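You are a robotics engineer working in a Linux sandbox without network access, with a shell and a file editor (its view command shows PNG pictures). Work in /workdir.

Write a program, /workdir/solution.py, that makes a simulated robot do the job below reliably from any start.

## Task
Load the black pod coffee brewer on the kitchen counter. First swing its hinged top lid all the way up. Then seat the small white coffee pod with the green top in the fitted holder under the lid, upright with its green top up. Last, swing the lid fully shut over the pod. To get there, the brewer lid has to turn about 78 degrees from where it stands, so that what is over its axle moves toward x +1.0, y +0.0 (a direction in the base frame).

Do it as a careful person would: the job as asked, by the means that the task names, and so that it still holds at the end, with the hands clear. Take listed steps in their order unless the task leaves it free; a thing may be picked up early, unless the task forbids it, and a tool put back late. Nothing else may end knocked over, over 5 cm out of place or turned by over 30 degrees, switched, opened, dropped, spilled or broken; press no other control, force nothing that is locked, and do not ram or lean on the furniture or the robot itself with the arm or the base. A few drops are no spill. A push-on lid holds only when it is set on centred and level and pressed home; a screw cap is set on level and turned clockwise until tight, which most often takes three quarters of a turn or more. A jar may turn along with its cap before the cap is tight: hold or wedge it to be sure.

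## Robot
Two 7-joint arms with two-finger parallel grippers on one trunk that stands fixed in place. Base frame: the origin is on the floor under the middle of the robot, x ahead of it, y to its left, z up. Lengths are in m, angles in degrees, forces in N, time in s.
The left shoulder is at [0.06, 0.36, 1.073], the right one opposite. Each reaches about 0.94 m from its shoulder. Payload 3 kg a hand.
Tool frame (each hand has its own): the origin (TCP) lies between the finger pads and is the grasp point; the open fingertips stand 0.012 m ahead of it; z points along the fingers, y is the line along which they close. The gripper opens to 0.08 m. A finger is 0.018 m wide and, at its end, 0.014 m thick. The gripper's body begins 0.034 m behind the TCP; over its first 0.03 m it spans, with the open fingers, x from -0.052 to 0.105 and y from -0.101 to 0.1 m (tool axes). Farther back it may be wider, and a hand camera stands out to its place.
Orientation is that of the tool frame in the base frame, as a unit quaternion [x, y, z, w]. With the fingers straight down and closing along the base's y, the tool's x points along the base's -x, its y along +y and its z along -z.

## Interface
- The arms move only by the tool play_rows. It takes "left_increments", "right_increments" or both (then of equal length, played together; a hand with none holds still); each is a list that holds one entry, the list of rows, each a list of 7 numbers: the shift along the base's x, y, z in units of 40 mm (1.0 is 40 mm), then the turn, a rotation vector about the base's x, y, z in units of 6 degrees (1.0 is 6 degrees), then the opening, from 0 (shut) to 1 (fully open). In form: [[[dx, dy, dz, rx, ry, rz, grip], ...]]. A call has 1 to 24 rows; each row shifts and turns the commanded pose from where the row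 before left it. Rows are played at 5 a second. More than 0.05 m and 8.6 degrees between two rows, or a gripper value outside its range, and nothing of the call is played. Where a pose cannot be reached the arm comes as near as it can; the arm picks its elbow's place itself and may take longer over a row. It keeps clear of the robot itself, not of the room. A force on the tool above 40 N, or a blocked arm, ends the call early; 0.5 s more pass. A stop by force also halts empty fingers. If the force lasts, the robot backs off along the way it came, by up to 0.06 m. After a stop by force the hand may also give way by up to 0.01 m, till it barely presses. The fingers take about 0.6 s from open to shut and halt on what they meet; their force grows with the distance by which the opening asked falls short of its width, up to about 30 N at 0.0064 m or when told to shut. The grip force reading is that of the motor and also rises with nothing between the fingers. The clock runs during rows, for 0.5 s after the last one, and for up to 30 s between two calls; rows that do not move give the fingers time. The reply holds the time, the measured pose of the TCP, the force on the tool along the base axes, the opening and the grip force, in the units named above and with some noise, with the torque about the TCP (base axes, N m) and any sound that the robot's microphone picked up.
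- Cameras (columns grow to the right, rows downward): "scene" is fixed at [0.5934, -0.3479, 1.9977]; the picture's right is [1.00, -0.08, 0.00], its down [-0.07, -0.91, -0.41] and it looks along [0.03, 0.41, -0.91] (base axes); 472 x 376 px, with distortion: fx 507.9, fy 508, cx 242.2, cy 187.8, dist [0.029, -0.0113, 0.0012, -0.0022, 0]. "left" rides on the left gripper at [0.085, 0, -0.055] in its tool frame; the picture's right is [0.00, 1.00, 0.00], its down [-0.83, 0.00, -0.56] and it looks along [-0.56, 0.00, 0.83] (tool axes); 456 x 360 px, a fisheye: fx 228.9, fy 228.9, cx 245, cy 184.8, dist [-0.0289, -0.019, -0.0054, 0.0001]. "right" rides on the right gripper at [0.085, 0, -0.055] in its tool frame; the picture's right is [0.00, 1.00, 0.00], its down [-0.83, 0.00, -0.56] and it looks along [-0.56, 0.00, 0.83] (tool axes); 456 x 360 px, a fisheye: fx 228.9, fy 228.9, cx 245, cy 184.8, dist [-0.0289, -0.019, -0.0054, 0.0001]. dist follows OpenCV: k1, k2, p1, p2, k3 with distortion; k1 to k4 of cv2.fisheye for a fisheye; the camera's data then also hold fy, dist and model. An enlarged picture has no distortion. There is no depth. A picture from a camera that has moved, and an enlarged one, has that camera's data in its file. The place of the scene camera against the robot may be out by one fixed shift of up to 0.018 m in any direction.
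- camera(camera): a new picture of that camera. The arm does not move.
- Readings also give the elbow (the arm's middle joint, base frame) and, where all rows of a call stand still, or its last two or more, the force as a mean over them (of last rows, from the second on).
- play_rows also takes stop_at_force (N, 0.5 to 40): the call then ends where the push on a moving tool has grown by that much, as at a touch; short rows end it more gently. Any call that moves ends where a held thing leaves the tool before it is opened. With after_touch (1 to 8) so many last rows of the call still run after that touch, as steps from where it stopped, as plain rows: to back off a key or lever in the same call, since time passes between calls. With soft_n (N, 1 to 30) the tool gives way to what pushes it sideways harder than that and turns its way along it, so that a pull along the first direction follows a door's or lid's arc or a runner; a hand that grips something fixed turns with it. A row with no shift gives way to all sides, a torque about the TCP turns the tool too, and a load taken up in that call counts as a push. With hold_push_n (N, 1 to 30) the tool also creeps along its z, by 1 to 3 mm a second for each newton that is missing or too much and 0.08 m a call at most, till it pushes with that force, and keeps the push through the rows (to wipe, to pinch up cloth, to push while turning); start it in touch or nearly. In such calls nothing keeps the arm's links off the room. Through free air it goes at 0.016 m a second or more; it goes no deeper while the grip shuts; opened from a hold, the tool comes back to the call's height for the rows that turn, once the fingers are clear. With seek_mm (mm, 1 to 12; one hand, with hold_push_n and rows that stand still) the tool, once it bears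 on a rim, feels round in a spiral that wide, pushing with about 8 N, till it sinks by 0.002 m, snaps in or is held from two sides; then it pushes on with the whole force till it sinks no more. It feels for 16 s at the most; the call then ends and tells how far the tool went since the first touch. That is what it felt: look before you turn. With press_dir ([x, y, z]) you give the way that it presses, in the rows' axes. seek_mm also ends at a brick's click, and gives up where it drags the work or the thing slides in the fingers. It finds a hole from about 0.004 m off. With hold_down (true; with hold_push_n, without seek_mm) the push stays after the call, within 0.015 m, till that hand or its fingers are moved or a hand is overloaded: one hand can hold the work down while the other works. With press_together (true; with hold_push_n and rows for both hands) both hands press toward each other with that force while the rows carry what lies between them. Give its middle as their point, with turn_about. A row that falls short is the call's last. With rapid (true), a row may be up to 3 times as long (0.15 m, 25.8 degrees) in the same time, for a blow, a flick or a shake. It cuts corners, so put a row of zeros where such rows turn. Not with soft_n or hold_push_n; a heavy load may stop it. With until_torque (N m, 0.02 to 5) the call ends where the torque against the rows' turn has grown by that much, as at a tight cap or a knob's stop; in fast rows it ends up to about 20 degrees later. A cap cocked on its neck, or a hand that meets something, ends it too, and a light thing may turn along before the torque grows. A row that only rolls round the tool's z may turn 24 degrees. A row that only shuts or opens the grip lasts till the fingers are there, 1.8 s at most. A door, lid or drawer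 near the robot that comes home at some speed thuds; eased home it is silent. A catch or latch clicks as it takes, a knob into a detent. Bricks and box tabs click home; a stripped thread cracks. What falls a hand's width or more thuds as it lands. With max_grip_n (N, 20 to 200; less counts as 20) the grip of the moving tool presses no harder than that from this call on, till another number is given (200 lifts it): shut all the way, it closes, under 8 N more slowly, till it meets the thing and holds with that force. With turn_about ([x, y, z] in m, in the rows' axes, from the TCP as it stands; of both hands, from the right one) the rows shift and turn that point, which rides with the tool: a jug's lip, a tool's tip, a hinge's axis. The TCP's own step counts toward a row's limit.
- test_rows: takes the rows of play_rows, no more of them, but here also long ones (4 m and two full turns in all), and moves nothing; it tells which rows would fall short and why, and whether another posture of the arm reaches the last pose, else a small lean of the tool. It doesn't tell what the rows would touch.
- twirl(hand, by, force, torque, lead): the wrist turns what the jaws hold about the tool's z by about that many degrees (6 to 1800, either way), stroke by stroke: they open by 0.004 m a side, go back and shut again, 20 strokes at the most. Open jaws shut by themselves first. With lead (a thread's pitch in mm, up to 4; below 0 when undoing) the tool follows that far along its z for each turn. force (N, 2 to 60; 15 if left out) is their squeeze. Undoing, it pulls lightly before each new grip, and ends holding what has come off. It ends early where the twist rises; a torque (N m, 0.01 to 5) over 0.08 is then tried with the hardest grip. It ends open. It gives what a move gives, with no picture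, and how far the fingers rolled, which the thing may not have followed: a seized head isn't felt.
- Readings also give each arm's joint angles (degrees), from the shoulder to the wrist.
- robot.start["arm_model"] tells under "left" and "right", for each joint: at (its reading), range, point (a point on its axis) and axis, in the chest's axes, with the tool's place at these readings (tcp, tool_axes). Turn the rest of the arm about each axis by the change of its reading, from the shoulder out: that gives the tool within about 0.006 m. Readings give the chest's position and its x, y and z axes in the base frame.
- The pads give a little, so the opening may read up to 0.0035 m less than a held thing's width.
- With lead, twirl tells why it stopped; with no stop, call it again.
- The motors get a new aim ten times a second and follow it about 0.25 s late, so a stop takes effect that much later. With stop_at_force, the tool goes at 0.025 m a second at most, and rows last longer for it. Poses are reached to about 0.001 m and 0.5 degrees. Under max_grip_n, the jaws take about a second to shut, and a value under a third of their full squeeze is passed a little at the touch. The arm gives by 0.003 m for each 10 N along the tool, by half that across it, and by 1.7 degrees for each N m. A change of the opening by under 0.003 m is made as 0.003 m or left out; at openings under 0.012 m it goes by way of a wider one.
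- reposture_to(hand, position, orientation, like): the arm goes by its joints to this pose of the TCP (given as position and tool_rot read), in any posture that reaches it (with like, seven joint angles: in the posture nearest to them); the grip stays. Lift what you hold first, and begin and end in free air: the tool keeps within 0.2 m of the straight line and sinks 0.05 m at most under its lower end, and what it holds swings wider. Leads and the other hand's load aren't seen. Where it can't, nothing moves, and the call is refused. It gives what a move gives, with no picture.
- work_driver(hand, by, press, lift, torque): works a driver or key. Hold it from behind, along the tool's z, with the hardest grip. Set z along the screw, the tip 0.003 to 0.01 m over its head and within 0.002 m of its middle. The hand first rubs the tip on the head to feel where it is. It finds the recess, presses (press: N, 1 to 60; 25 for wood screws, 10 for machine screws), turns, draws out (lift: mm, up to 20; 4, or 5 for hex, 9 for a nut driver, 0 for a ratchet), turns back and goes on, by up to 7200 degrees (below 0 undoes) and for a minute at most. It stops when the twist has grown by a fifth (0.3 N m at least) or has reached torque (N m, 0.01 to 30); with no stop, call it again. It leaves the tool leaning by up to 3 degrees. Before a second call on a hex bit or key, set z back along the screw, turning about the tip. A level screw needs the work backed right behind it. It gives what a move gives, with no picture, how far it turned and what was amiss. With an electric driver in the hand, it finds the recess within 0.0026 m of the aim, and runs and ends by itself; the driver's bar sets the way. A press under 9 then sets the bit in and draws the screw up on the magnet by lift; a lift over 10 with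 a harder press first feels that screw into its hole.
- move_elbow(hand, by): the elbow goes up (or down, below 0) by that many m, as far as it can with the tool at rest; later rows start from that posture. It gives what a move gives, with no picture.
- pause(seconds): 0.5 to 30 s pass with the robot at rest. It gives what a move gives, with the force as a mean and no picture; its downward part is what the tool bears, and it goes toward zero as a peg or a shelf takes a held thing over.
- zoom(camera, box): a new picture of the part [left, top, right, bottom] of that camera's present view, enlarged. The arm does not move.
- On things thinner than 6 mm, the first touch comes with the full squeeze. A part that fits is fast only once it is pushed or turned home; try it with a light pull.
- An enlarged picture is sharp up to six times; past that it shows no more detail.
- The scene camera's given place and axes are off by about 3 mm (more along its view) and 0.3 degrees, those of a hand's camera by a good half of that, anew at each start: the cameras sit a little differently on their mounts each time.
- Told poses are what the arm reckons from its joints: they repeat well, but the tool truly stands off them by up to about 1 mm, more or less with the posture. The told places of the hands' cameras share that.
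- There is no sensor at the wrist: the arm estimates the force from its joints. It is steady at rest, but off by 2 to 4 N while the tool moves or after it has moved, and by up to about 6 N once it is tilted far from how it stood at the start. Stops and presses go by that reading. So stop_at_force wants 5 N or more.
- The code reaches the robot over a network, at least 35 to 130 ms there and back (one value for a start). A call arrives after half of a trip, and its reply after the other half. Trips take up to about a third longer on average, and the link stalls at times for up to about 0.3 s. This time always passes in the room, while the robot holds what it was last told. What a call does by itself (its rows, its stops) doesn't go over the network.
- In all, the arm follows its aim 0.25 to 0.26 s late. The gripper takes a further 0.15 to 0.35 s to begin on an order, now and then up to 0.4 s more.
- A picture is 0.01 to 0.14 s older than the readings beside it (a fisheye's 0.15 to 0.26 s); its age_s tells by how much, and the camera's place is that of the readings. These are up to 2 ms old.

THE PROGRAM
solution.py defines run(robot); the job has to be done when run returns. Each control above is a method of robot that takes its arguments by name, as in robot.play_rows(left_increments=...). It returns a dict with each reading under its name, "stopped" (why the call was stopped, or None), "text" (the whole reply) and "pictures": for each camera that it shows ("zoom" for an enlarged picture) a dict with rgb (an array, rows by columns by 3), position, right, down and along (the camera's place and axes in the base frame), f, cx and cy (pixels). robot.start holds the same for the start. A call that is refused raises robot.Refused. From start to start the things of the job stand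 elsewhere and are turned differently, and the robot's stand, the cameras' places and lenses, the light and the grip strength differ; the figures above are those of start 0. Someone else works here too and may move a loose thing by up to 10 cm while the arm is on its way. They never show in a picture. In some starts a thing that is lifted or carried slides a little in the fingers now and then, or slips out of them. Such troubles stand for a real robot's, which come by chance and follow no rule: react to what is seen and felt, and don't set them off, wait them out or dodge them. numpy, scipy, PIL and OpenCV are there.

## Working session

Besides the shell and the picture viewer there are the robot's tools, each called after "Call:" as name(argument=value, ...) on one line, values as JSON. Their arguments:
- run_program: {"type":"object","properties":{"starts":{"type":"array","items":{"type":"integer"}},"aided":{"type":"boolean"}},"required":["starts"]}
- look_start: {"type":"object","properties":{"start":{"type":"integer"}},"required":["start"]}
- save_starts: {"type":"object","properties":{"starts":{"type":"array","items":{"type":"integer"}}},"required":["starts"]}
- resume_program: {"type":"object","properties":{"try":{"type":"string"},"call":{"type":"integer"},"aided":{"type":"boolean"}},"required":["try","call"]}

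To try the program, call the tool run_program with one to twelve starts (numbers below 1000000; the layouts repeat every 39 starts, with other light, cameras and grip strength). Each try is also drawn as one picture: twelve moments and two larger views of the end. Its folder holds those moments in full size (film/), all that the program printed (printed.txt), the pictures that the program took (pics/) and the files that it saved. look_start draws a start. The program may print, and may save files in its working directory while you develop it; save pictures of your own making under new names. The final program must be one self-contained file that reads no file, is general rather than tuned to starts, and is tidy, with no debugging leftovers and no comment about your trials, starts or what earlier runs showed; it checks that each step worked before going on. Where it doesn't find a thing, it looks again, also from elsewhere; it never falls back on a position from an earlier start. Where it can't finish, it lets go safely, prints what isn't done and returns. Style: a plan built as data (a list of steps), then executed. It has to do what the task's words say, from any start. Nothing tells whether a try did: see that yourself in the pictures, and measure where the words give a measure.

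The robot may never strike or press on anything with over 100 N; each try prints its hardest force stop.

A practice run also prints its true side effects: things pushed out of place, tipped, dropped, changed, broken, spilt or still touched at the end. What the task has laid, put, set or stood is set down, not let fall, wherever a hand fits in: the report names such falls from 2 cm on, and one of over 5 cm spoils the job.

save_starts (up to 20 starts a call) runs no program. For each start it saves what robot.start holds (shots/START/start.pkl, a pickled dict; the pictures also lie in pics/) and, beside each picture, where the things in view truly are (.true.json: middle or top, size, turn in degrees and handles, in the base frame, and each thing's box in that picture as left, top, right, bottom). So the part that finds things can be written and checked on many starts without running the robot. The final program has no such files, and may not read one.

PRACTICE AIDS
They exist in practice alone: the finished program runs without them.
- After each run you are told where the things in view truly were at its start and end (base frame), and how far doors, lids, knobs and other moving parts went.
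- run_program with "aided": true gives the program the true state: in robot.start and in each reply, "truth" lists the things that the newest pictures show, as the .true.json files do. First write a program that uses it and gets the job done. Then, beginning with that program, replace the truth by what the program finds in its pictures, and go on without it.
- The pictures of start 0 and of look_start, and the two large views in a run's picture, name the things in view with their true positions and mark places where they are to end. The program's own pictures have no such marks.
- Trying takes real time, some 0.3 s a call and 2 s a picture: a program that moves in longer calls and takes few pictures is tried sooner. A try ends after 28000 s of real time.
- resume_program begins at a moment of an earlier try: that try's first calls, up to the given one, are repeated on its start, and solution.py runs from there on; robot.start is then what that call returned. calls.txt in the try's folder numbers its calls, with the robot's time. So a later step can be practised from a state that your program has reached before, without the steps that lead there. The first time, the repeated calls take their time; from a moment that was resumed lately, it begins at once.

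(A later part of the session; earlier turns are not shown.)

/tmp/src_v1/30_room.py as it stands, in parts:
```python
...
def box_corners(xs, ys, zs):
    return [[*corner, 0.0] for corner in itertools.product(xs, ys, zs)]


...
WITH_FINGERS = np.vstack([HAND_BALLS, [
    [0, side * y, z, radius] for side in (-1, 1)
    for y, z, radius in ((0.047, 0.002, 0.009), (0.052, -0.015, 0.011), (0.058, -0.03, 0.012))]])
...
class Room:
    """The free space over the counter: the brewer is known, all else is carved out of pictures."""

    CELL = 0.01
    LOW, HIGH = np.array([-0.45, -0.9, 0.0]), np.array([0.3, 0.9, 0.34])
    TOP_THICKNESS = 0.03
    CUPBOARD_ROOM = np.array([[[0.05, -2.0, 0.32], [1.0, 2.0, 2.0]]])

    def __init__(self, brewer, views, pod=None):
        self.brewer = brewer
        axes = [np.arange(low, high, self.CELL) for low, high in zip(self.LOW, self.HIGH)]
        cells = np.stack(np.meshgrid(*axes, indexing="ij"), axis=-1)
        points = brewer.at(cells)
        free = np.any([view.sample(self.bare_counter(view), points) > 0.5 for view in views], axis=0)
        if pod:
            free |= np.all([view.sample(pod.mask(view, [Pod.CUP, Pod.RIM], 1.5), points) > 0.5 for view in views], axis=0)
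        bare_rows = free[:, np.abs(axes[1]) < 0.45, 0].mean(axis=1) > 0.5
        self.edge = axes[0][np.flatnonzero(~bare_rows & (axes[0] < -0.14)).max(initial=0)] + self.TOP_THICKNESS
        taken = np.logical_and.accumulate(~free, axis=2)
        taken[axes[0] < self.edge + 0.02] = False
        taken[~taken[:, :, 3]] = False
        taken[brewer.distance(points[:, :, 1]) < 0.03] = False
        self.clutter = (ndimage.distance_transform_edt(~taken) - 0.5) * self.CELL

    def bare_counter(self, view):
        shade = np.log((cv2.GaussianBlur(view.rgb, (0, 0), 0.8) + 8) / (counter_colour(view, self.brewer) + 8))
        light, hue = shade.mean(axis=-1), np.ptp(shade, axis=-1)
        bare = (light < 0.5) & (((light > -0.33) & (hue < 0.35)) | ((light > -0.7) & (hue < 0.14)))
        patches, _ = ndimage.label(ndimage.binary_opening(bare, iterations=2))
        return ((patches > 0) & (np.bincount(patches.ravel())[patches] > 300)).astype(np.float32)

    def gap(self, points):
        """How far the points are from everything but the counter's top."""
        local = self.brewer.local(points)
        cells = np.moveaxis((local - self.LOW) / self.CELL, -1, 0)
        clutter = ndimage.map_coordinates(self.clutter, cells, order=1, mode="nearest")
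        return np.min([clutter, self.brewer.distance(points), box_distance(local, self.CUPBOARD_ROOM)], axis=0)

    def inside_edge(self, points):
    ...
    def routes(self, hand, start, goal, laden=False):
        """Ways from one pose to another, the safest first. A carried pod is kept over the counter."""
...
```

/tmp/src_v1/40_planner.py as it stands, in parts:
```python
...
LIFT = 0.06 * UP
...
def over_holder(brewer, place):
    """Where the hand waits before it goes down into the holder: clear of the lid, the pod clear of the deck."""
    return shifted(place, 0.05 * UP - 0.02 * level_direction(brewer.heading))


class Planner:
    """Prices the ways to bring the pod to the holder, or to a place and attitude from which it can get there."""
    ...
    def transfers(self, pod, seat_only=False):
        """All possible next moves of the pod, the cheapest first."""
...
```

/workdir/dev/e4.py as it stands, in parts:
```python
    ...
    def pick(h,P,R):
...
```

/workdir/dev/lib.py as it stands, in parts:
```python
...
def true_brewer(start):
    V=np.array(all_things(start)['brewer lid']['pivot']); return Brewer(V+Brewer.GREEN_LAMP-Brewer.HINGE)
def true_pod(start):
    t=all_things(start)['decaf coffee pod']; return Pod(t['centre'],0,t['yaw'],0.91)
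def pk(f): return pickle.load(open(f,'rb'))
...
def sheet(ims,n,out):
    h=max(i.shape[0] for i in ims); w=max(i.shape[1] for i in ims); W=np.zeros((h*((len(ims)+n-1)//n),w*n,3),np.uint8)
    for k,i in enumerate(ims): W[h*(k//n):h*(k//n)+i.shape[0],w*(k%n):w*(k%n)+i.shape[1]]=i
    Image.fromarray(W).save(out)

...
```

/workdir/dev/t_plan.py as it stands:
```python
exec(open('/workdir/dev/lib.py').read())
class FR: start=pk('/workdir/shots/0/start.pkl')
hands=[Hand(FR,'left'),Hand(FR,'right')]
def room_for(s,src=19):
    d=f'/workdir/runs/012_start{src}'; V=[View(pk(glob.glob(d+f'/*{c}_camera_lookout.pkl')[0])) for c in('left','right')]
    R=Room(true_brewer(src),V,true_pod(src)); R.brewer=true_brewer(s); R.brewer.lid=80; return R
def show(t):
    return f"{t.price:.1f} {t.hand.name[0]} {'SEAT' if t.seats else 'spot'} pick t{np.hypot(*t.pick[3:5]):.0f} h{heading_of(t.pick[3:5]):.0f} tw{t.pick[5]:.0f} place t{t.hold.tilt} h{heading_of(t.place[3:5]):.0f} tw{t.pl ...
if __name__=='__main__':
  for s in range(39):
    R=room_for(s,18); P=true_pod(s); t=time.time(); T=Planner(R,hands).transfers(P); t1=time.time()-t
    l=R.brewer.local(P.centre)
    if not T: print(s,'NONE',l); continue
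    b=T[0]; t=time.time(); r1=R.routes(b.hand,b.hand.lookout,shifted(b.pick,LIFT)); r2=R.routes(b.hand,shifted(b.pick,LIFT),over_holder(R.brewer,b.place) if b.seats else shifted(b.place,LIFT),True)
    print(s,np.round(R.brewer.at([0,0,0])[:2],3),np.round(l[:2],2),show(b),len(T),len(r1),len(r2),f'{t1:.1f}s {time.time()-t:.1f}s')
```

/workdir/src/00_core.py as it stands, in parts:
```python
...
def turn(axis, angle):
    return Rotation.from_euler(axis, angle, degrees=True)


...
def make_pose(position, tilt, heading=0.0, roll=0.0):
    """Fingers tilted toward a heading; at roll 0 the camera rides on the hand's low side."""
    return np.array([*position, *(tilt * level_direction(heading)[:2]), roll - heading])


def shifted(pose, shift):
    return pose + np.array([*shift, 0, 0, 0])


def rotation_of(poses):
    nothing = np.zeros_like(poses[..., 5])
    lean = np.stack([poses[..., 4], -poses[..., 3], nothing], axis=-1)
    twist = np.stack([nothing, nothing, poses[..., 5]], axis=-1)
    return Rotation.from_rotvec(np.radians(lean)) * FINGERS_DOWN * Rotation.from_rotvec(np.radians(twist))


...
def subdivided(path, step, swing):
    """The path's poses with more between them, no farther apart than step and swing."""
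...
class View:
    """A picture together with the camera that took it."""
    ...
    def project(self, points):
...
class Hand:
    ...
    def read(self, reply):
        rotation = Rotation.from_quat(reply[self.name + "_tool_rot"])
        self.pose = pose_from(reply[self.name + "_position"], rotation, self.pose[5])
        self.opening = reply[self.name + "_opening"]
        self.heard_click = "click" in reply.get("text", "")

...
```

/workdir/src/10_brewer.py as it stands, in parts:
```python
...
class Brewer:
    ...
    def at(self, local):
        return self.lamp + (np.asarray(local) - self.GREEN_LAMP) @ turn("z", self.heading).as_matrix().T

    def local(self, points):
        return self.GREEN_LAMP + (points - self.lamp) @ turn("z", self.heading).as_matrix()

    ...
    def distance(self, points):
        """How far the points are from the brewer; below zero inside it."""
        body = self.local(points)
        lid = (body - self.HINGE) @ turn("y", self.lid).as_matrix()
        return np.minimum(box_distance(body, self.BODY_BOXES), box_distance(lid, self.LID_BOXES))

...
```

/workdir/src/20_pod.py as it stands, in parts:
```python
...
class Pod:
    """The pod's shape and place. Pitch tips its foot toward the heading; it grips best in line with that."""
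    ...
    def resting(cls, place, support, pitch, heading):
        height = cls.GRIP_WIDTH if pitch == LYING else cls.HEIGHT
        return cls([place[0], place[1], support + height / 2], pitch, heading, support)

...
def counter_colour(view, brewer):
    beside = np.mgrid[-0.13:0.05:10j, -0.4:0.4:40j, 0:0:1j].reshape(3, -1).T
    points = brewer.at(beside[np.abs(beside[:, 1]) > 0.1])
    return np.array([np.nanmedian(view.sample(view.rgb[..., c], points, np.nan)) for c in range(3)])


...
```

View /tmp/o.png

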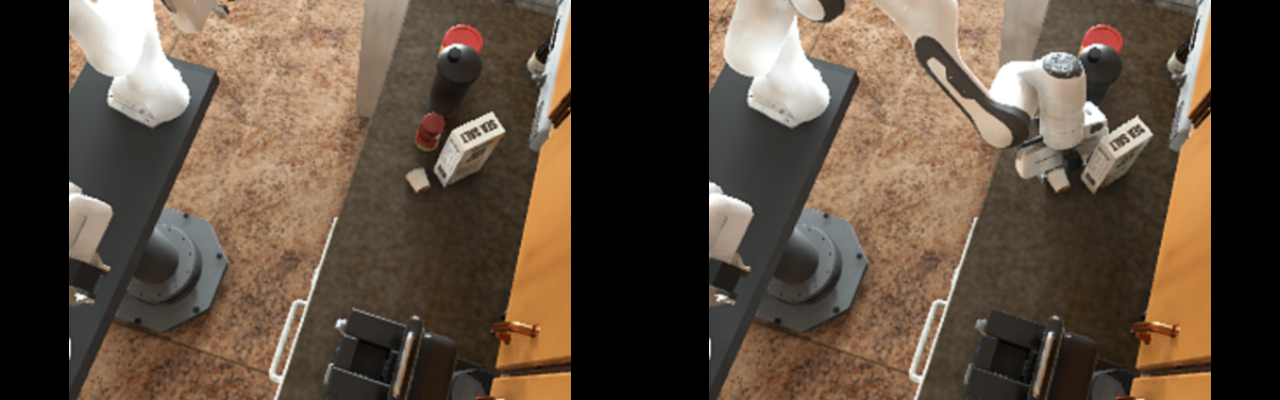

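```bash
cd /workdir && ls runs/014_start35/*camera.pkl; cat > /tmp/t7.py <<'E'
exec(open('/workdir/dev/lib.py').read())
d='runs/014_start35/'; F=sorted(glob.glob(d+'*_camera.pkl'))
V=[View(pk(f)) for f in F[4:6]]; print(F[4:6]); B=true_brewer(35); B.lid=80
P=Pod.resting([0.79,0.258],0.91,90,312); R=Room(B,V,P)
pose=make_pose([0.791,0.261,0.933],20,-48)
balls=pose[:3]+rotation_of(pose).apply(WITH_FINGERS[:,:3]); gap=R.gap(balls)-WITH_FINGERS[:,3]
for i in np.argsort(gap)[:6]: print(WITH_FINGERS[i],balls[i],gap[i])
H=(R.clutter<0).sum(2)
x0=int((0.70-0.845+0.45)/0.01); y0=int((0.22+0.17+0.9)/0.01)
print('     ',*[f'{22+j:2d}' for j in range(26)])
for i in range(30): print(f'{0.70+i/100:.2f} ',*[f'{h:2d}' if h else ' .' for h in H[x0+i,y0:y0+26]])
ims=[]
for f in (F[2],F[4],F[6],F[8]):
    v=View(pk(f)); ims.append(cv2.resize(v.rgb[130:270,190:340].astype(np.uint8),None,fx=2.25,fy=2.25,interpolation=cv2.INTER_CUBIC))
for v in V: 
    g=v.project(np.array([0.85,0.33,0.97])).astype(int); m=np.dstack([R.bare_counter(v)*255]*3)
    for a in (v.rgb,m):
        c=np.zeros((140,150,3)); q=a[g[1]-70:g[1]+70,g[0]-75:g[0]+75]; c[:q.shape[0],:q.shape[1]]=q; ims.append(cv2.resize(c.astype(np.uint8),None,fx=2.25,fy=2.25,interpolation=cv2.INTER_CUBIC))
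sheet(ims,4,'/tmp/o.png')
E
python3 /tmp/t7.py
```

```text
runs/014_start35/p006_left_camera.pkl
runs/014_start35/p007_right_camera.pkl
runs/014_start35/p027_left_camera.pkl
runs/014_start35/p028_right_camera.pkl
runs/014_start35/p053_left_camera.pkl
runs/014_start35/p054_right_camera.pkl
runs/014_start35/p073_left_camera.pkl
runs/014_start35/p074_right_camera.pkl
runs/014_start35/p097_left_camera.pkl
runs/014_start35/p098_right_camera.pkl
['runs/014_start35/p053_left_camera.pkl', 'runs/014_start35/p054_right_camera.pkl']
[-0.022  0.101 -0.034  0.   ] [0.872 0.322 0.972] 0.007890385538035075
[-0.022  0.076 -0.034  0.   ] [0.853 0.305 0.972] 0.008565086327762539
[-0.03   0.101 -0.065  0.   ] [0.87  0.324 1.004] 0.009954709315539602
[ 0.03   0.101 -0.065  0.   ] [0.832 0.366 0.984] 0.01146379397073874
[ 0.03   0.067 -0.095  0.   ] [0.8   0.351 1.012] 0.013424476324221083
[ 0.    0.   -0.14  0.05] [0.759 0.297 1.065] 0.015161047004370432
      22 23 24 25 26 27 28 29 30 31 32 33 34 35 36 37 38 39 40 41 42 43 44 45 46 47
0.70   .  .  .  .  .  .  .  .  .  .  .  .  .  .  .  .  .  .  .  .  .  .  .  .  .  .
0.71   .  .  .  .  .  .  .  .  .  .  .  .  .  .  .  .  .  .  .  .  .  .  .  .  .  .
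0.72   .  .  .  .  .  .  .  .  .  .  .  .  .  .  .  .  .  .  .  .  .  .  .  .  .  .
0.73   .  .  .  .  .  .  .  .  .  .  .  .  .  .  .  .  .  .  .  .  .  .  .  .  .  .
0.74   .  .  .  .  .  .  .  .  .  .  .  .  .  .  .  .  .  .  .  .  .  .  .  .  .  .
0.75   .  .  .  .  .  .  .  .  .  .  .  .  .  .  .  .  .  .  .  .  .  .  .  .  .  .
0.76   .  .  .  .  .  .  .  .  .  .  .  .  .  .  .  .  .  .  .  .  .  .  .  .  .  .
0.77   .  .  .  .  .  .  .  .  .  .  .  .  . 12 12 12 12  .  .  .  .  .  . 14  .  .
0.78   .  .  .  .  .  .  .  .  .  .  .  .  . 12 12 11 11  6  .  .  .  .  . 14 14 13
0.79   .  .  .  .  .  .  .  .  .  .  .  .  .  . 11 11 11  6  .  .  .  . 15 15 14 13
0.80   .  .  .  .  .  .  .  .  .  .  .  .  .  .  . 11 10  9  .  .  .  . 16 15 14 14
0.81   .  .  .  .  .  .  .  .  .  .  .  .  .  .  .  .  .  9  .  .  .  .  . 16 16 14
0.82   .  .  .  .  .  .  .  .  .  .  .  .  .  .  .  .  9  9  .  .  .  .  . 18 16 16
0.83   .  .  .  .  .  .  .  .  .  .  .  .  .  .  .  .  9  8  .  .  .  .  .  8 18 16
0.84   .  .  .  .  .  .  .  .  .  .  .  .  .  .  .  .  .  8  .  .  .  .  .  7  7 18
0.85   .  .  .  .  .  .  .  .  .  .  .  .  .  .  .  .  .  .  .  .  .  .  .  7  6  6
0.86   .  .  .  .  .  .  .  .  .  .  .  .  .  .  .  .  .  .  .  .  .  .  .  .  6  6
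0.87   .  .  .  .  .  .  .  . 34  .  .  .  .  .  .  .  .  .  .  .  .  .  .  .  6  5
0.88   .  .  .  .  .  .  .  . 34  .  .  .  . 22  .  .  .  .  .  .  .  .  .  .  5  5
0.89   .  .  .  .  .  .  .  . 34  . 34 34 34 34 21  .  .  .  .  .  .  .  .  .  5  5
0.90   .  .  .  .  .  .  .  .  . 34 34 34 34 34 34 21  .  .  .  .  .  .  .  .  .  5
0.91   .  .  .  .  .  .  .  .  .  . 34 34 34 34 34 29  4  4  .  .  .  .  .  .  .  4
0.92   .  .  .  .  .  .  .  .  .  . 34 34 34 34 34 27  .  .  .  .  .  .  .  .  .  .
0.93   .  .  .  .  .  .  .  .  .  .  . 34 34 34 34 34  .  .  .  .  .  .  .  .  .  .
0.94   .  .  .  .  .  .  .  .  .  .  .  . 34 34 34 34  .  .  .  .  .  .  .  .  .  .
0.95   .  .  .  .  .  .  .  .  .  .  .  .  5 34 34 34  .  .  .  .  .  .  .  .  .  .
0.96   .  .  .  .  .  .  .  .  .  .  .  .  . 34 34 34  .  .  .  .  .  .  .  .  .  .
0.97   .  .  .  .  .  .  .  .  .  .  .  .  .  . 34 34  .  .  .  .  .  .  .  .  .  .
0.98   .  .  .  .  .  .  .  .  .  .  .  .  .  .  . 34  .  .  .  .  .  .  .  .  .  .
0.99   .  .  .  .  .  .  .  .  .  .  .  .  .  .  .  . 25  .  .  .  .  .  .  .  .  .
```

View /tmp/o.png

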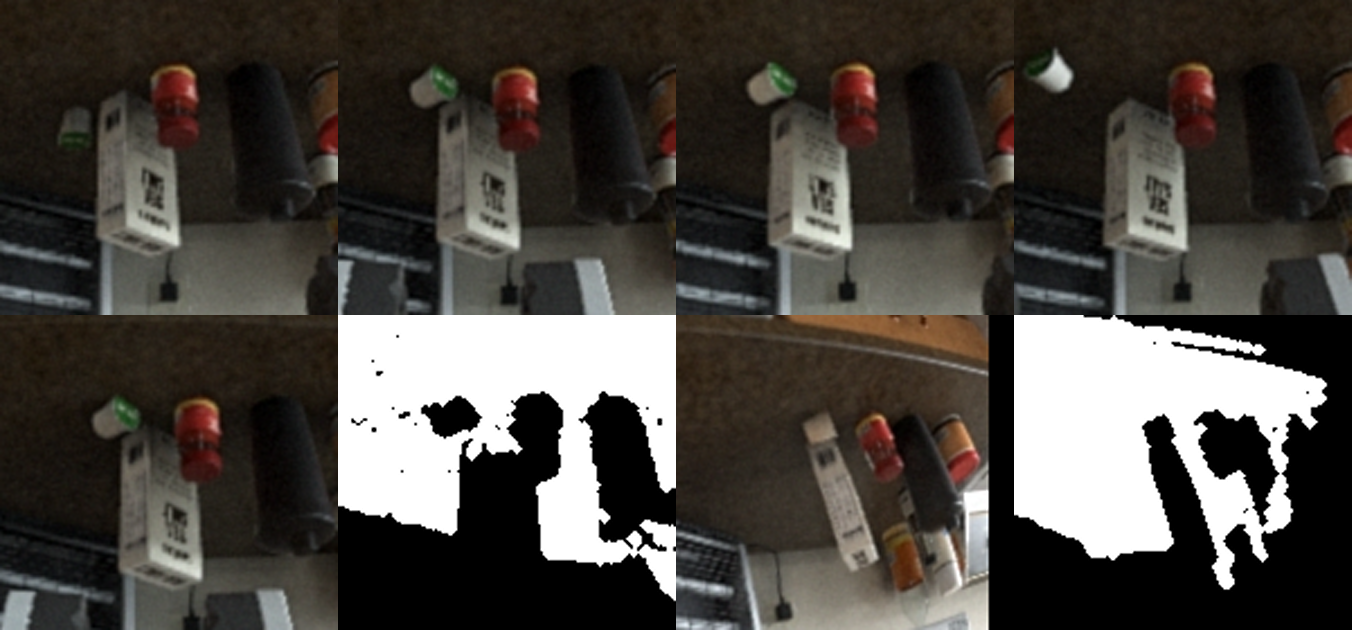

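```bash
cd /workdir && cat >> dev/lib.py <<'E'
def ref_clutter(B,bx=(0.028,0.492,33,0.105,0.04,0.168),jar=(-0.058,0.535,0.023,0.105),sh=(-0.045,0.645,0.042,0.2)):
    """evaluation only: surface points of the salt box, jar and shaker"""
    u=np.linspace(-.5,.5,9); out=[]
    g=np.array([(a,b,c+.5) for a in u for b in u for c in u if max(abs(a),abs(b))==.5 or c==.5])*bx[3:]
    out.append(B.at(turn('z',bx[2]).apply(g)+[bx[0],bx[1],0]))
    for x,y,r,h in(jar,sh): out.append(B.at(np.array([r*d+[x,y,z] for d in Pod.ROUND for z in np.linspace(0,h,9)])))
    return out
E
cat > /tmp/t8.py <<'E'
exec(open('/workdir/dev/lib.py').read())
B=true_brewer(3); ims=[]
args=eval(sys.argv[1]) if len(sys.argv)>1 else {}
for f in ('p009_left_zoom','p005_right_zoom'):
    v=View(pk(f'runs/014_start3/{f}.pkl')); im=cv2.resize(v.rgb.astype(np.uint8),None,fx=3,fy=3,interpolation=cv2.INTER_CUBIC)
    for pts in ref_clutter(B,**args):
        h=cv2.convexHull((v.project(pts)*3+1).astype(np.int32)); cv2.polylines(im,[h],True,(0,255,0),1)
    x,y=(v.project(B.at([0,0.55,0.08]))*3).astype(int); x=min(x,1368-330); ims.append(im[max(y-330,0):y+330,x-330:x+330])
sheet(ims,2,'/tmp/o.png')
E
python3 /tmp/t8.py
```

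```text
(no output)
```

View /tmp/o.png

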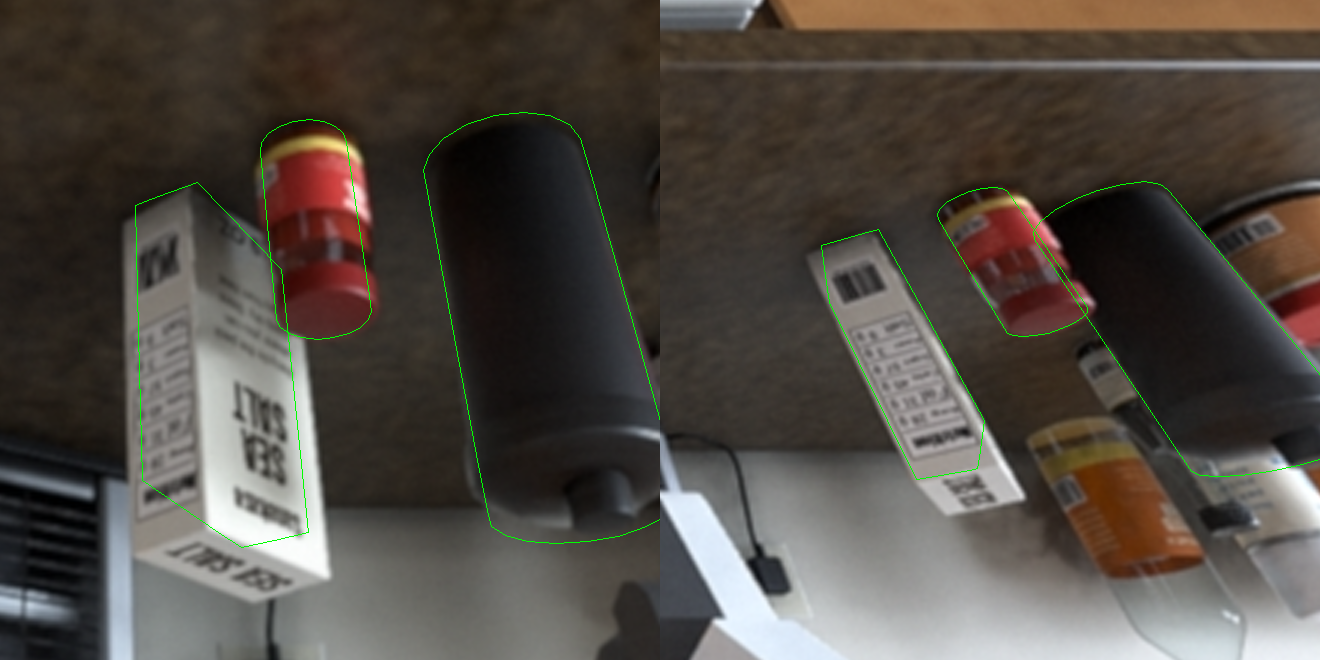

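```bash
cd /workdir && sed -i 's/bx=(0.028,0.492,33,0.105,0.04,0.168),jar=(-0.058,0.535,0.023,0.105),sh=(-0.045,0.645,0.042,0.2)/bx=(0.033,0.494,36,0.115,0.047,0.195),jar=(-0.058,0.538,0.024,0.105),sh=(-0.045,0.643,0.041,0.19)/' dev/lib.py && cat > dev/t_map.py <<'E'
exec(open('/workdir/dev/lib.py').read())
from scipy.spatial import cKDTree
def pairs():
    for d in sorted(glob.glob('/workdir/runs/012_*')):
        yield int(d.split('start')[1]),[View(pk(glob.glob(d+f'/*{c}_camera_lookout.pkl')[0])) for c in('left','right')]
    for d in sorted(glob.glob('/workdir/runs/01[34]_*')):
        F=sorted(glob.glob(d+'/*_camera.pkl'))
        if len(F)>=4: yield int(d.split('start')[1]),[View(pk(f)) for f in F[2:4]]
PAIRS=list(pairs())
def evaluate(name,verbose=False):
    out=[]
    for s,V in PAIRS:
        B=true_brewer(s); R=Room(B,V,true_pod(s)); ref=ref_clutter(B)
        def cl(p): return ndimage.map_coordinates(R.clutter,((B.local(p)-R.LOW)/R.CELL).T,order=1,mode='nearest')
        miss=[cl(p[p[:,2]>0.95]).max()*1000 for p in ref]
        g=B.at(np.mgrid[-0.19:0.07:0.01,0.13:0.56:0.01,0.04:0.16:0.02].reshape(3,-1).T)
        far=cKDTree(np.vstack(ref)).query(g)[0]>0.03
        out.append([*miss,np.sum((cl(g)<0)&far)*2,(R.edge)*1000])
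        if verbose: print(s,np.round(out[-1]))
    out=np.array(out); print(name,'mean',out.mean(0).round(),'max',out.max(0).round())
if __name__=='__main__':
    evaluate('now',True)
E
python3 dev/t_map.py
```

```text
0 [  17.   23.   48.    0. -210.]
15 [  24.   29.   52.    0. -210.]
18 [  20.   17.   52.    0. -220.]
19 [  22.   19.   35.    0. -210.]
2 [   8.   11.   55.    0. -220.]
20 [  15.   23.   55.    0. -210.]
22 [  12.   26.   43.    0. -210.]
9 [  24.   16.   41.    0. -210.]
0 [  20.   23.   54.    0. -210.]
16 [  22.   11.   31.    0. -210.]
9 [  26.   16.   42.    0. -210.]
10 [  24.   21.   37.    0. -210.]
13 [  17.   23.   42.    0. -210.]
17 [  15.   23.   48.    0. -210.]
22 [  15.   26.   45.    0. -210.]
25 [  24.   23.   40.    0. -210.]
26 [  27.   19.   30.    0. -210.]
31 [  52.   16.   33.    0. -210.]
35 [  29.   17.   38.    0. -210.]
38 [  43.   17.   35.    0. -210.]
7 [  21.   23.   19.    0. -210.]
8 [  13.   17.   51.    0. -210.]
now mean [  22.   20.   42.    0. -211.] max [  52.   29.   55.    0. -210.]
```

```bash
cd /workdir && cat > /tmp/t9.py <<'E'
src=open('/workdir/dev/t_map.py').read().split("if __name__")[0]; exec(src)
def make(lo,hi,hu,sig,er,rounds=2):
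    def bare_counter(self,view):
        shade=np.log((cv2.GaussianBlur(view.rgb,(0,0),0.8)+8)/(counter_colour(view,self.brewer)+8))
        light,hue=shade.mean(-1),np.ptp(shade,axis=-1)
        likely=(light<0.5)&(((light>-0.33)&(hue<0.35))|((light>-0.7)&(hue<0.14))); bare=likely
        for _ in range(rounds):
            w=bare.astype(np.float32)[...,None]
            off=shade-cv2.GaussianBlur(shade*w,(0,0),sig)/(cv2.GaussianBlur(w,(0,0),sig)[...,None]+1e-3)
            l=off.mean(-1); bare=likely&(l>-lo)&(l<hi)&(np.ptp(off,axis=-1)<hu)
        bare=ndimage.binary_opening(cv2.medianBlur(bare.astype(np.uint8),3),iterations=2)
        patches,_=ndimage.label(bare)
        bare=(patches>0)&(np.bincount(patches.ravel())[patches]>300)
        return (ndimage.binary_erosion(bare,iterations=er) if er else bare).astype(np.float32)
    return bare_counter
for a in [(1,1,1,10,1),(0.25,0.25,0.2,10,0),(0.25,0.25,0.2,10,1),(0.2,0.2,0.15,10,1),(0.2,0.2,0.15,20,1),(0.15,0.2,0.15,10,2)]:
    Room.bare_counter=make(*a); evaluate(str(a))
Room.bare_counter=make(0.2,0.2,0.15,10,1); ims=[]
for s,V in PAIRS[-6:]:
    R=Room.__new__(Room); R.brewer=B=true_brewer(s)
    for v in V:
        m=R.bare_counter(v); x,y=v.project(B.at([0,0.45,0.03])).astype(int); x=min(x,456-70); im=v.rgb*(60/counter_colour(v,B).mean())
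        im=cv2.resize(np.clip(im[y-50:y+50,x-70:x+70],0,255).astype(np.uint8),None,fx=3,fy=3,interpolation=cv2.INTER_CUBIC); mm=cv2.resize(m[y-50:y+50,x-70:x+70],None,fx=3,fy=3)>0.5
        im[mm^ndimage.binary_erosion(mm)]=(0,255,0); ims.append(im)
sheet(ims,3,'/tmp/o.png')
E
python3 /tmp/t9.py
```

```text
(1, 1, 1, 10, 1) mean [  19.   16.   41.    0. -210.] max [  52.   23.   65.    0. -200.]
(0.25, 0.25, 0.2, 10, 0) mean [  10.    9.   19.    0. -209.] max [  30.   14.   41.    4. -200.]
(0.25, 0.25, 0.2, 10, 1) mean [   6.    6.   17.    5. -203.] max [  21.    8.   37.   26. -200.]
(0.2, 0.2, 0.15, 10, 1) mean [   5.    3.   10.   13. -202.] max [  21.    8.   34.   34. -200.]
(0.2, 0.2, 0.15, 20, 1) mean [   4.    4.    6.   37. -195.] max [  21.    8.   12.  104. -180.]
(0.15, 0.2, 0.15, 10, 2) mean [   0.    1.    2.   69. -200.] max [  21.    6.   15.  138. -190.]
```

View /tmp/o.png

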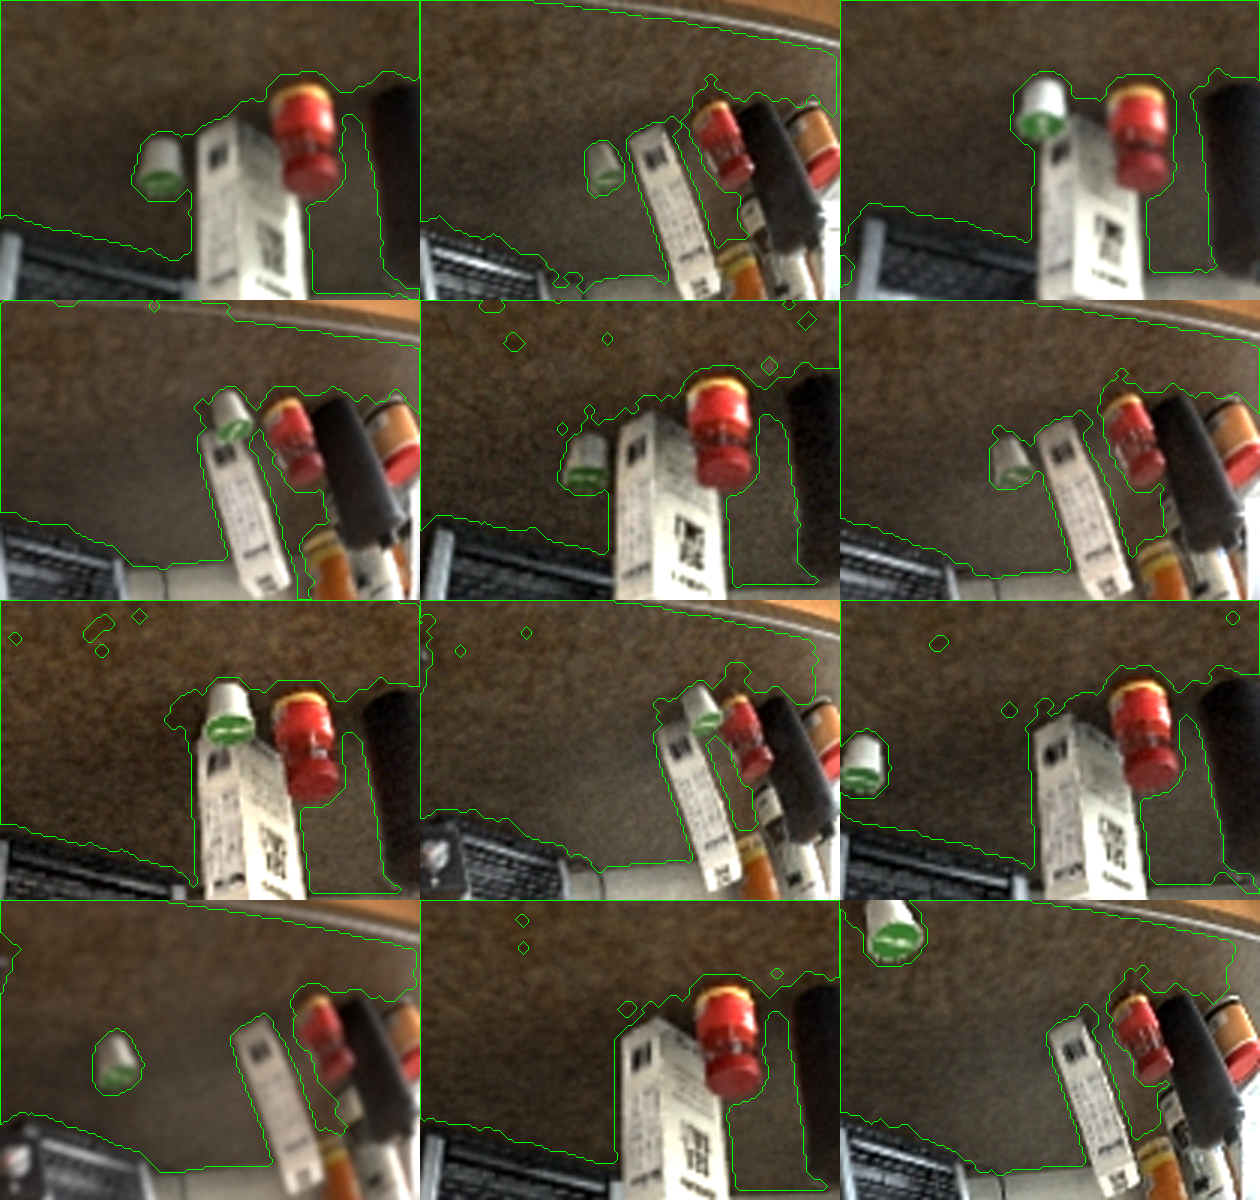

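```bash
cd /workdir && python3 - <<'E'
p='src/30_room.py'; s=open(p).read()
a=s.index('        if pod:\n'); b=s.index('        bare_rows')
s=s[:a]+s[b:]
s=s.replace('''        taken[brewer.distance(points[:, :, 1]) < 0.03] = False
''','''        taken[brewer.distance(points[:, :, 1]) < 0.035] = False
        if pod:
            from_pod = np.linalg.norm((points[:, :, 0] - pod.centre)[..., :2], axis=-1)
            taken[(from_pod < 0.035) | (from_pod < 0.08) & ~taken[:, :, 7]] = False
''')
a=s.index('    def bare_counter'); b=s.index('    def gap(self')
s=s[:a]+'''    def bare_counter(self, view):
        """The pixels that have about the counter's colour, and nearly that of the counter round them."""
        shade = np.log((cv2.GaussianBlur(view.rgb, (0, 0), 0.8) + 8) / (counter_colour(view, self.brewer) + 8))
        light, hue = shade.mean(axis=-1), np.ptp(shade, axis=-1)
        bare = likely = (light < 0.5) & (((light > -0.33) & (hue < 0.35)) | ((light > -0.7) & (hue < 0.14)))
        for _ in range(2):
            around = cv2.GaussianBlur(np.dstack([shade * bare[..., None], bare + 1e-3]), (0, 0), 10)
            unlike = shade - around[..., :3] / around[..., 3:]
            bare = likely & (np.abs(unlike.mean(axis=-1)) < 0.2) & (np.ptp(unlike, axis=-1) < 0.15)
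        patches, _ = ndimage.label(ndimage.binary_opening(ndimage.median_filter(bare, 3), iterations=2))
        bare = (patches > 0) & (np.bincount(patches.ravel())[patches] > 300)
        return ndimage.binary_erosion(bare).astype(np.float32)

'''+s[b:]
s=s.replace("TOP_THICKNESS = 0.03","TOP_THICKNESS = 0.022")
open(p,'w').write(s)
E
cat > dev/t_tight.py <<'E'
exec(open('/workdir/dev/t_map.py').read().split("if __name__")[0]); exec(open('/workdir/dev/t_plan.py').read().split("if __name__")[0].split('\n',1)[1])
def dense(B):
    out=[]
    for p in ref_clutter(B):
        from scipy.spatial import ConvexHull
        out.append(ConvexHull(p).equations)
    return out
DENSE=np.vstack([WITH_FINGERS]+[np.array(box_corners([-w,w],np.linspace(-0.101,0.101,41),[z])) for w,z in((0.022,-0.034),(0.026,-0.05),(0.03,-0.065),(0.03,-0.08),(0.03,-0.095))])
def true_gap(B,poses):
    E=dense(B); g=1
    for pose in poses:
        pts=pose[:3]+rotation_of(pose).apply(DENSE[:,:3])
        g=min(g,*[((pts@e[:,:3].T+e[:,3]).max(1)-DENSE[:,3]).min() for e in E])
    return g*1000
if __name__=='__main__':
  evaluate('new')
  for s,V in PAIRS:
    B=true_brewer(s); B.lid=80; P=true_pod(s); R=Room(B,V,P); T=Planner(R,hands).transfers(P); l=B.local(P.centre)
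    if not T: print(s,'NONE',l); continue
    b=T[0]; r1=R.routes(b.hand,b.hand.lookout,shifted(b.pick,LIFT)); r2=R.routes(b.hand,shifted(b.pick,LIFT),over_holder(R.brewer,b.place) if b.seats else shifted(b.place,LIFT),True)
    print(s,np.round(l[:2],2),show(b),len(T),len(r1),len(r2),'gap %.0f'%true_gap(B,[b.pick,shifted(b.pick,LIFT)]), 'way %.0f %.0f'%(true_gap(B,subdivided([b.hand.lookout,*r1[0]],0.01,5)),true_gap(B,subdivided([shifted(b.pick,LIFT),*r2[0]],0.01,5))) if r1 and r2 else '')
E
python3 dev/t_tight.py
```

```text
new mean [   3.    3.   10.   16. -210.] max [   7.    8.   34.   46. -208.]
0 [-0.07  0.24] 1.2 r SEAT pick t35 h40 tw-40 place t35 h0 tw0 pitch0 424 47 29 gap 154 way 142 154
15 [-0.05  0.19] 1.6 r SEAT pick t40 h-2 tw2 place t40 h0 tw0 pitch0 255 45 23 gap 131 way 131 131
18 [-0.05  0.24] 5.5 r spot pick t50 h14 tw-194 place t50 h0 tw-180 pitch0 96 61 20 gap 126 way 126 126
19 [-0.09  0.42] 3.8 l spot pick t5 h59 tw-59 place t5 h-60 tw60 pitch0 122 68 75 gap 36 way 36 36
2 [-0.1   0.16] 1.6 r SEAT pick t35 h-22 tw22 place t35 h0 tw0 pitch0 163 61 24 gap 161 way 161 161
20 [-0.13  0.38] 1.6 r SEAT pick t40 h20 tw-20 place t40 h0 tw0 pitch0 357 67 28 gap 111 way 111 111
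22 [0.02 0.38] 6.1 l spot pick t35 h60 tw-60 place t35 h-45 tw45 pitch0 10 61 67 gap 30 way 23 30
9 [-0.06  0.4 ] 4.9 l spot pick t35 h58 tw-58 place t35 h-45 tw45 pitch0 66 62 70 gap 49 way 49 49
0 [-0.07  0.24] 1.2 r SEAT pick t35 h40 tw-40 place t35 h0 tw0 pitch0 424 47 29 gap 154 way 142 154
16 [-0.16  0.22] 2.2 r SEAT pick t35 h56 tw-56 place t35 h0 tw0 pitch0 449 63 35 gap 227 way 227 227
9 [-0.06  0.4 ] 4.8 l spot pick t20 h58 tw-58 place t20 h-45 tw45 pitch0 76 64 65 gap 35 way 35 35
10 [-0.07  0.12] 1.7 l SEAT pick t35 h-69 tw69 place t35 h0 tw0 pitch0 113 70 28 gap 157 way 140 129
13 [-0.06  0.15] 2.7 r SEAT pick t40 h-43 tw43 place t40 h0 tw0 pitch0 116 61 21 gap 130 way 130 130
17 [-0.03  0.16] 3.7 l spot pick t30 h-61 tw61 place t30 h-45 tw45 pitch0 90 63 77 gap 117 way 99 98
22 [0.02 0.38] 6.1 l spot pick t35 h60 tw-60 place t35 h-45 tw45 pitch0 10 61 66 gap 30 way 23 30
25 [-0.08  0.45] 4.8 l spot pick t35 h31 tw-31 place t35 h-45 tw45 pitch0 28 70 69 gap 37 way 37 37
26 NONE [0.031 0.4   0.022]
31 [-0.06  0.44] 5.7 l spot pick t40 h23 tw-23 place t40 h-45 tw45 pitch0 10 64 69 gap 27 way 27 27
35 NONE [0.032 0.405 0.022]
38 NONE [-0.066  0.462  0.022]
7 [0.03 0.26] 1.4 l SEAT pick t40 h-21 tw21 place t40 h-5 tw5 pitch0 116 61 36 gap 46 way 46 46
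8 [-0.17  0.15] 1.2 r SEAT pick t35 h-11 tw11 place t35 h0 tw0 pitch0 530 79 48 gap 239 way 239 171
```

```bash
cd /workdir && cat > /tmp/t10.py <<'E'
exec(open('/workdir/dev/t_tight.py').read().rsplit("if __name__",1)[0])
for s,V in PAIRS:
    if s not in(26,35,38,31): continue
    B=true_brewer(s); B.lid=80; P=true_pod(s); R=Room(B,V,P); R2=copy.copy(R)
    axes=[np.arange(l,h,R.CELL) for l,h in zip(R.LOW,R.HIGH)]; pts=B.at(np.stack(np.meshgrid(*axes,indexing='ij'),-1))
    sub=pts[:,115:]; d=np.min([(sub@e[:,:3].T+e[:,3]).max(-1) for e in dense(B)],0); R2.clutter=R.clutter.copy(); R2.clutter[:,115:]=d
    T=Planner(R2,hands).transfers(P); print(s,B.local(P.centre),len(T))
    seen=set()
    for b in T:
        k=tuple(b.pick.round(2))
        if k in seen: continue
        seen.add(k); balls=np.vstack([q[:3]+rotation_of(q).apply(WITH_FINGERS[:,:3]) for q in(b.pick,shifted(b.pick,LIFT))]); g=R.gap(balls)-np.tile(WITH_FINGERS[:,3],2); i=g.argmin()
        print('   ',show(b),'true %.0f'%true_gap(B,[b.pick,shifted(b.pick,LIFT)]),'map %.0f'%(g[i]*1000),B.local(balls[i]))
        if len(seen)>5: break
    H=(R.clutter<0).sum(2)
    if s in(35,38):
      print('      ',*[f'{38+j:2d}' for j in range(26)])
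      for i in range(25): print(f'{-0.14+i/100:5.2f} ',*[f'{h:2d}' if h else ' .' for h in H[31+i,128:154]],' | ',''.join('#' if c<0 else '.' for c in R2.clutter[31+i,128:154,5]))
E
python3 /tmp/t10.py
```

```text
26 [0.031 0.4   0.022] 0
31 [-0.064  0.441  0.022] 52
    4.8 l spot pick t35 h23 tw-23 place t35 h-45 tw45 pitch0 true 24 map 10 [-0.054  0.467  0.105]
    4.9 l spot pick t30 h23 tw-23 place t30 h-45 tw45 pitch0 true 20 map 5 [-0.049  0.469  0.103]
    4.9 l spot pick t50 h11 tw169 place t50 h-30 tw210 pitch0 true 10 map -5 [-0.031  0.468  0.15 ]
    5.1 l spot pick t40 h23 tw-23 place t40 h-45 tw45 pitch0 true 27 map 15 [-0.059  0.465  0.107]
    5.2 l spot pick t35 h11 tw-11 place t35 h-45 tw45 pitch0 true 5 map -5 [-0.088  0.539  0.087]
    5.2 l spot pick t20 h23 tw-23 place t20 h-45 tw45 pitch0 true 14 map -2 [-0.041  0.473  0.098]
35 [0.032 0.405 0.022] 6
    7.1 l spot pick t30 h52 tw-52 place t30 h-45 tw45 pitch0 true 1 map -3 [-0.006  0.432  0.105]
    7.1 l spot pick t30 h52 tw128 place t30 h-45 tw225 pitch0 true 1 map -3 [-0.006  0.432  0.105]
    7.2 l spot pick t50 h64 tw116 place t50 h-30 tw210 pitch0 true 10 map -2 [0.031 0.448 0.15 ]
       38 39 40 41 42 43 44 45 46 47 48 49 50 51 52 53 54 55 56 57 58 59 60 61 62 63
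-0.14   .  .  .  .  .  .  .  .  .  .  .  .  .  .  .  .  .  .  .  .  .  .  .  .  .  .  |  ..........................
-0.13   .  .  .  .  .  .  .  .  .  .  .  .  .  .  .  .  .  .  .  .  .  .  .  .  .  .  |  ..........................
-0.12   .  .  .  .  .  .  .  .  .  .  .  .  .  .  .  .  .  .  .  .  .  .  .  .  .  .  |  ..........................
-0.11   .  .  .  .  .  .  .  .  .  .  .  .  .  .  .  .  .  .  .  .  .  .  .  .  .  .  |  ..........................
-0.10   .  .  .  .  .  .  .  .  .  .  .  .  .  .  .  .  .  .  .  .  .  .  . 34  .  .  |  ..........................
-0.09   .  .  .  .  .  .  .  .  .  .  .  .  .  . 34 15 14 13  .  .  .  .  . 34 34 34  |  ..........................
-0.08   .  .  .  .  .  .  .  .  .  .  .  .  . 14 14 15 14 13 12  .  .  8 34 34 34 34  |  ...............##........#
-0.07   .  .  .  .  .  .  .  .  .  .  .  . 14 14 14 13 13 12 11  .  .  5 21 34 34 34  |  ..............####......##
-0.06   .  .  .  .  .  .  .  .  .  .  .  .  . 13 13 13 12 12 11  5  .  4 20 34 34 34  |  ..............#####....###
-0.05   .  .  .  .  .  .  .  .  .  .  .  .  . 12 13 13 12 12 10  5  .  . 20 34 34 34  |  ..............#####....###
-0.04   .  .  .  .  .  .  .  .  .  .  .  .  .  . 12 12 11 11 10  4  .  .  5 34 34 34  |  ...............###.....###
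-0.03   .  .  .  .  .  .  .  .  . 34  .  .  .  .  .  . 11 10 10  5  .  .  . 19 34 34  |  .......................###
-0.02   .  .  .  .  .  .  .  . 34 34 34 34  .  .  .  . 10 10  9  8  .  .  . 18 34 34  |  .........##.............##
-0.01   .  .  .  .  .  .  . 34 34 34 34 34  .  .  .  .  .  9  9  7  .  .  .  9 34 34  |  ........####.............#
 0.00   .  .  .  .  .  . 34 34 34 34 34 34 34  .  .  .  .  .  8  7  .  .  .  .  8 34  |  .......#####..............
 0.01   .  .  .  .  .  . 34 34 34 34 34 34 34 34  .  .  .  .  .  7  .  .  .  .  8  8  |  .......######.............
 0.02   .  .  .  .  .  .  . 34 34 34 34 34 34 34 34  .  .  .  .  .  .  .  .  .  8  7  |  ........######............
 0.03   .  .  .  .  .  .  . 34 34 34 34 34 34 34 34 34  .  .  .  .  .  .  .  .  7  7  |  .........######...........
 0.04   .  .  .  .  .  .  .  . 34 34 34 34 34 34 34 34 34  .  .  .  .  .  .  .  .  7  |  ..........#####...........
 0.05   .  .  .  .  .  .  .  .  . 34 34 34 34 34 34 34 34  6  .  .  .  .  .  .  .  6  |  ..........######..........
 0.06   .  .  .  .  .  .  .  .  .  . 34 34 34 34 34 34 34  5  5  4  .  .  .  .  .  6  |  ...........######.........
 0.07   .  .  .  .  .  .  .  .  .  . 12 34 34 34 34 34 34  5  4  4  .  .  .  .  .  4  |  ............#####.........
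 0.08   .  .  .  .  .  .  .  .  .  .  . 34 34 34 34 34 34  6  4  .  .  .  .  .  .  .  |  ............###...........
 0.09   .  .  .  .  .  .  .  .  .  .  .  . 34 34 34 34 34 34  .  .  .  .  .  .  .  .  |  .............#............
 0.10   .  .  .  .  .  .  .  .  .  .  .  .  . 34 34 34 34 34  .  .  .  .  .  .  .  .  |  ..........................
38 [-0.066  0.462  0.022] 44
    2.6 l SEAT pick t40 h24 tw-24 place t40 h-5 tw5 pitch0 true 12 map -2 [-0.048  0.418  0.045]
    2.9 l SEAT pick t40 h36 tw-36 place t40 h-5 tw5 pitch0 true 21 map -7 [-0.04   0.423  0.045]
    2.9 l SEAT pick t40 h12 tw-12 place t40 h-5 tw5 pitch0 true 3 map -5 [-0.077  0.508  0.045]
    3.0 l SEAT pick t35 h24 tw-24 place t35 h-5 tw5 pitch0 true 12 map -2 [-0.049  0.418  0.105]
    3.3 l SEAT pick t35 h36 tw-36 place t35 h-5 tw5 pitch0 true 21 map -7 [-0.04   0.423  0.045]
    3.4 l SEAT pick t35 h12 tw-12 place t35 h-5 tw5 pitch0 true 3 map -5 [-0.078  0.508  0.045]
       38 39 40 41 42 43 44 45 46 47 48 49 50 51 52 53 54 55 56 57 58 59 60 61 62 63
-0.14   .  .  .  .  .  .  .  .  .  .  .  .  .  .  .  .  .  .  .  .  .  .  .  .  .  .  |  ..........................
-0.13   .  .  .  .  .  .  .  .  .  .  .  .  .  .  .  .  .  .  .  .  .  .  .  .  .  .  |  ..........................
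-0.12   .  .  .  .  .  .  .  .  .  .  .  .  .  .  .  .  .  .  .  .  .  .  .  .  .  .  |  ..........................
-0.11   .  .  .  .  .  .  .  .  .  .  .  .  .  .  .  .  .  .  .  .  .  .  .  .  .  .  |  ..........................
-0.10   .  .  .  .  .  .  .  .  .  .  .  .  .  .  .  .  .  .  .  .  .  .  .  .  .  .  |  ..........................
-0.09   .  .  .  .  .  .  .  .  .  .  .  .  .  .  .  .  .  .  .  .  .  .  .  .  .  .  |  ..........................
-0.08   .  .  .  .  .  .  .  .  .  .  .  .  .  .  . 15 14 13  .  .  .  .  . 34 34 34  |  ...............##........#
-0.07   .  .  .  .  .  .  .  .  .  .  .  .  . 34 14 14 14 13  9  .  .  .  . 34 34 34  |  ..............####......##
-0.06   .  .  .  .  .  .  .  .  .  .  .  . 13 34 14 14 13 13 12  .  .  . 34 34 34 34  |  ..............#####....###
-0.05   .  .  .  .  . 34  .  .  .  .  .  .  . 12 13 13 13 12 11  7  4  5 21 34 34 34  |  ..............#####....###
-0.04   .  .  .  .  . 34  .  .  .  .  .  .  .  . 11 12 12 12 11 10  4  4 33 34 34 34  |  ...............###.....###
-0.03   .  .  .  .  . 34 34 34 34 34 15  .  .  .  .  . 11 11 11 10  4  .  4 20 34 34  |  .......................###
-0.02   .  .  .  .  . 34 34 34 34 34 34 34  .  .  .  .  4 10 11 10  7  .  . 20 34 34  |  .........##.............##
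-0.01   .  .  .  .  .  . 34 34 34 34 34 34 34  .  .  .  .  .  9  9  8  .  .  . 34 34  |  ........####.............#
 0.00   .  .  .  .  . 34 34 34 34 34 34 34 34 34  .  .  .  .  .  9  8  .  .  . 19 34  |  .......#####..............
 0.01   .  .  .  .  .  . 34 34 34 34 34 34 34 34 34  .  .  .  .  .  .  6  .  . 18 34  |  .......######.............
 0.02   .  .  .  .  .  .  . 34 34 34 34 34 34 34 34 34  .  .  .  .  .  .  .  .  . 18  |  ........######............
 0.03   .  .  .  .  .  .  .  . 34 34 34 34 34 34 34 34 10  .  .  .  .  .  .  .  . 17  |  .........######...........
 0.04   .  .  .  .  .  .  .  . 34 34 34 34 34 34 34 34 34  7  7  .  .  .  .  .  .  .  |  ..........#####...........
 0.05   .  .  .  .  .  .  .  .  . 34 34 34 34 34 34 34 34  7  7  7  .  .  .  .  .  .  |  ..........######..........
 0.06   .  .  .  .  .  .  .  .  .  . 34 34 34 34 34 34 34  7  6  6  6  .  .  .  .  .  |  ...........######.........
 0.07   .  .  .  .  .  .  .  .  .  .  . 34 34 34 34 34 34 34  6  6  6  5  .  .  .  .  |  ............#####.........
 0.08   .  .  .  .  .  .  .  .  .  .  .  . 34 34 34 34 34 34  5  5  5  5  4  .  .  .  |  ............###...........
 0.09   .  .  .  .  .  .  .  .  .  .  .  .  . 34 34 34 34 34  5  4  4  4  .  .  .  .  |  .............#............
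 0.10   .  .  .  .  .  .  .  .  .  .  .  .  .  . 34 34 34 34  6  4  4  4  .  .  .  .  |  ..........................
```

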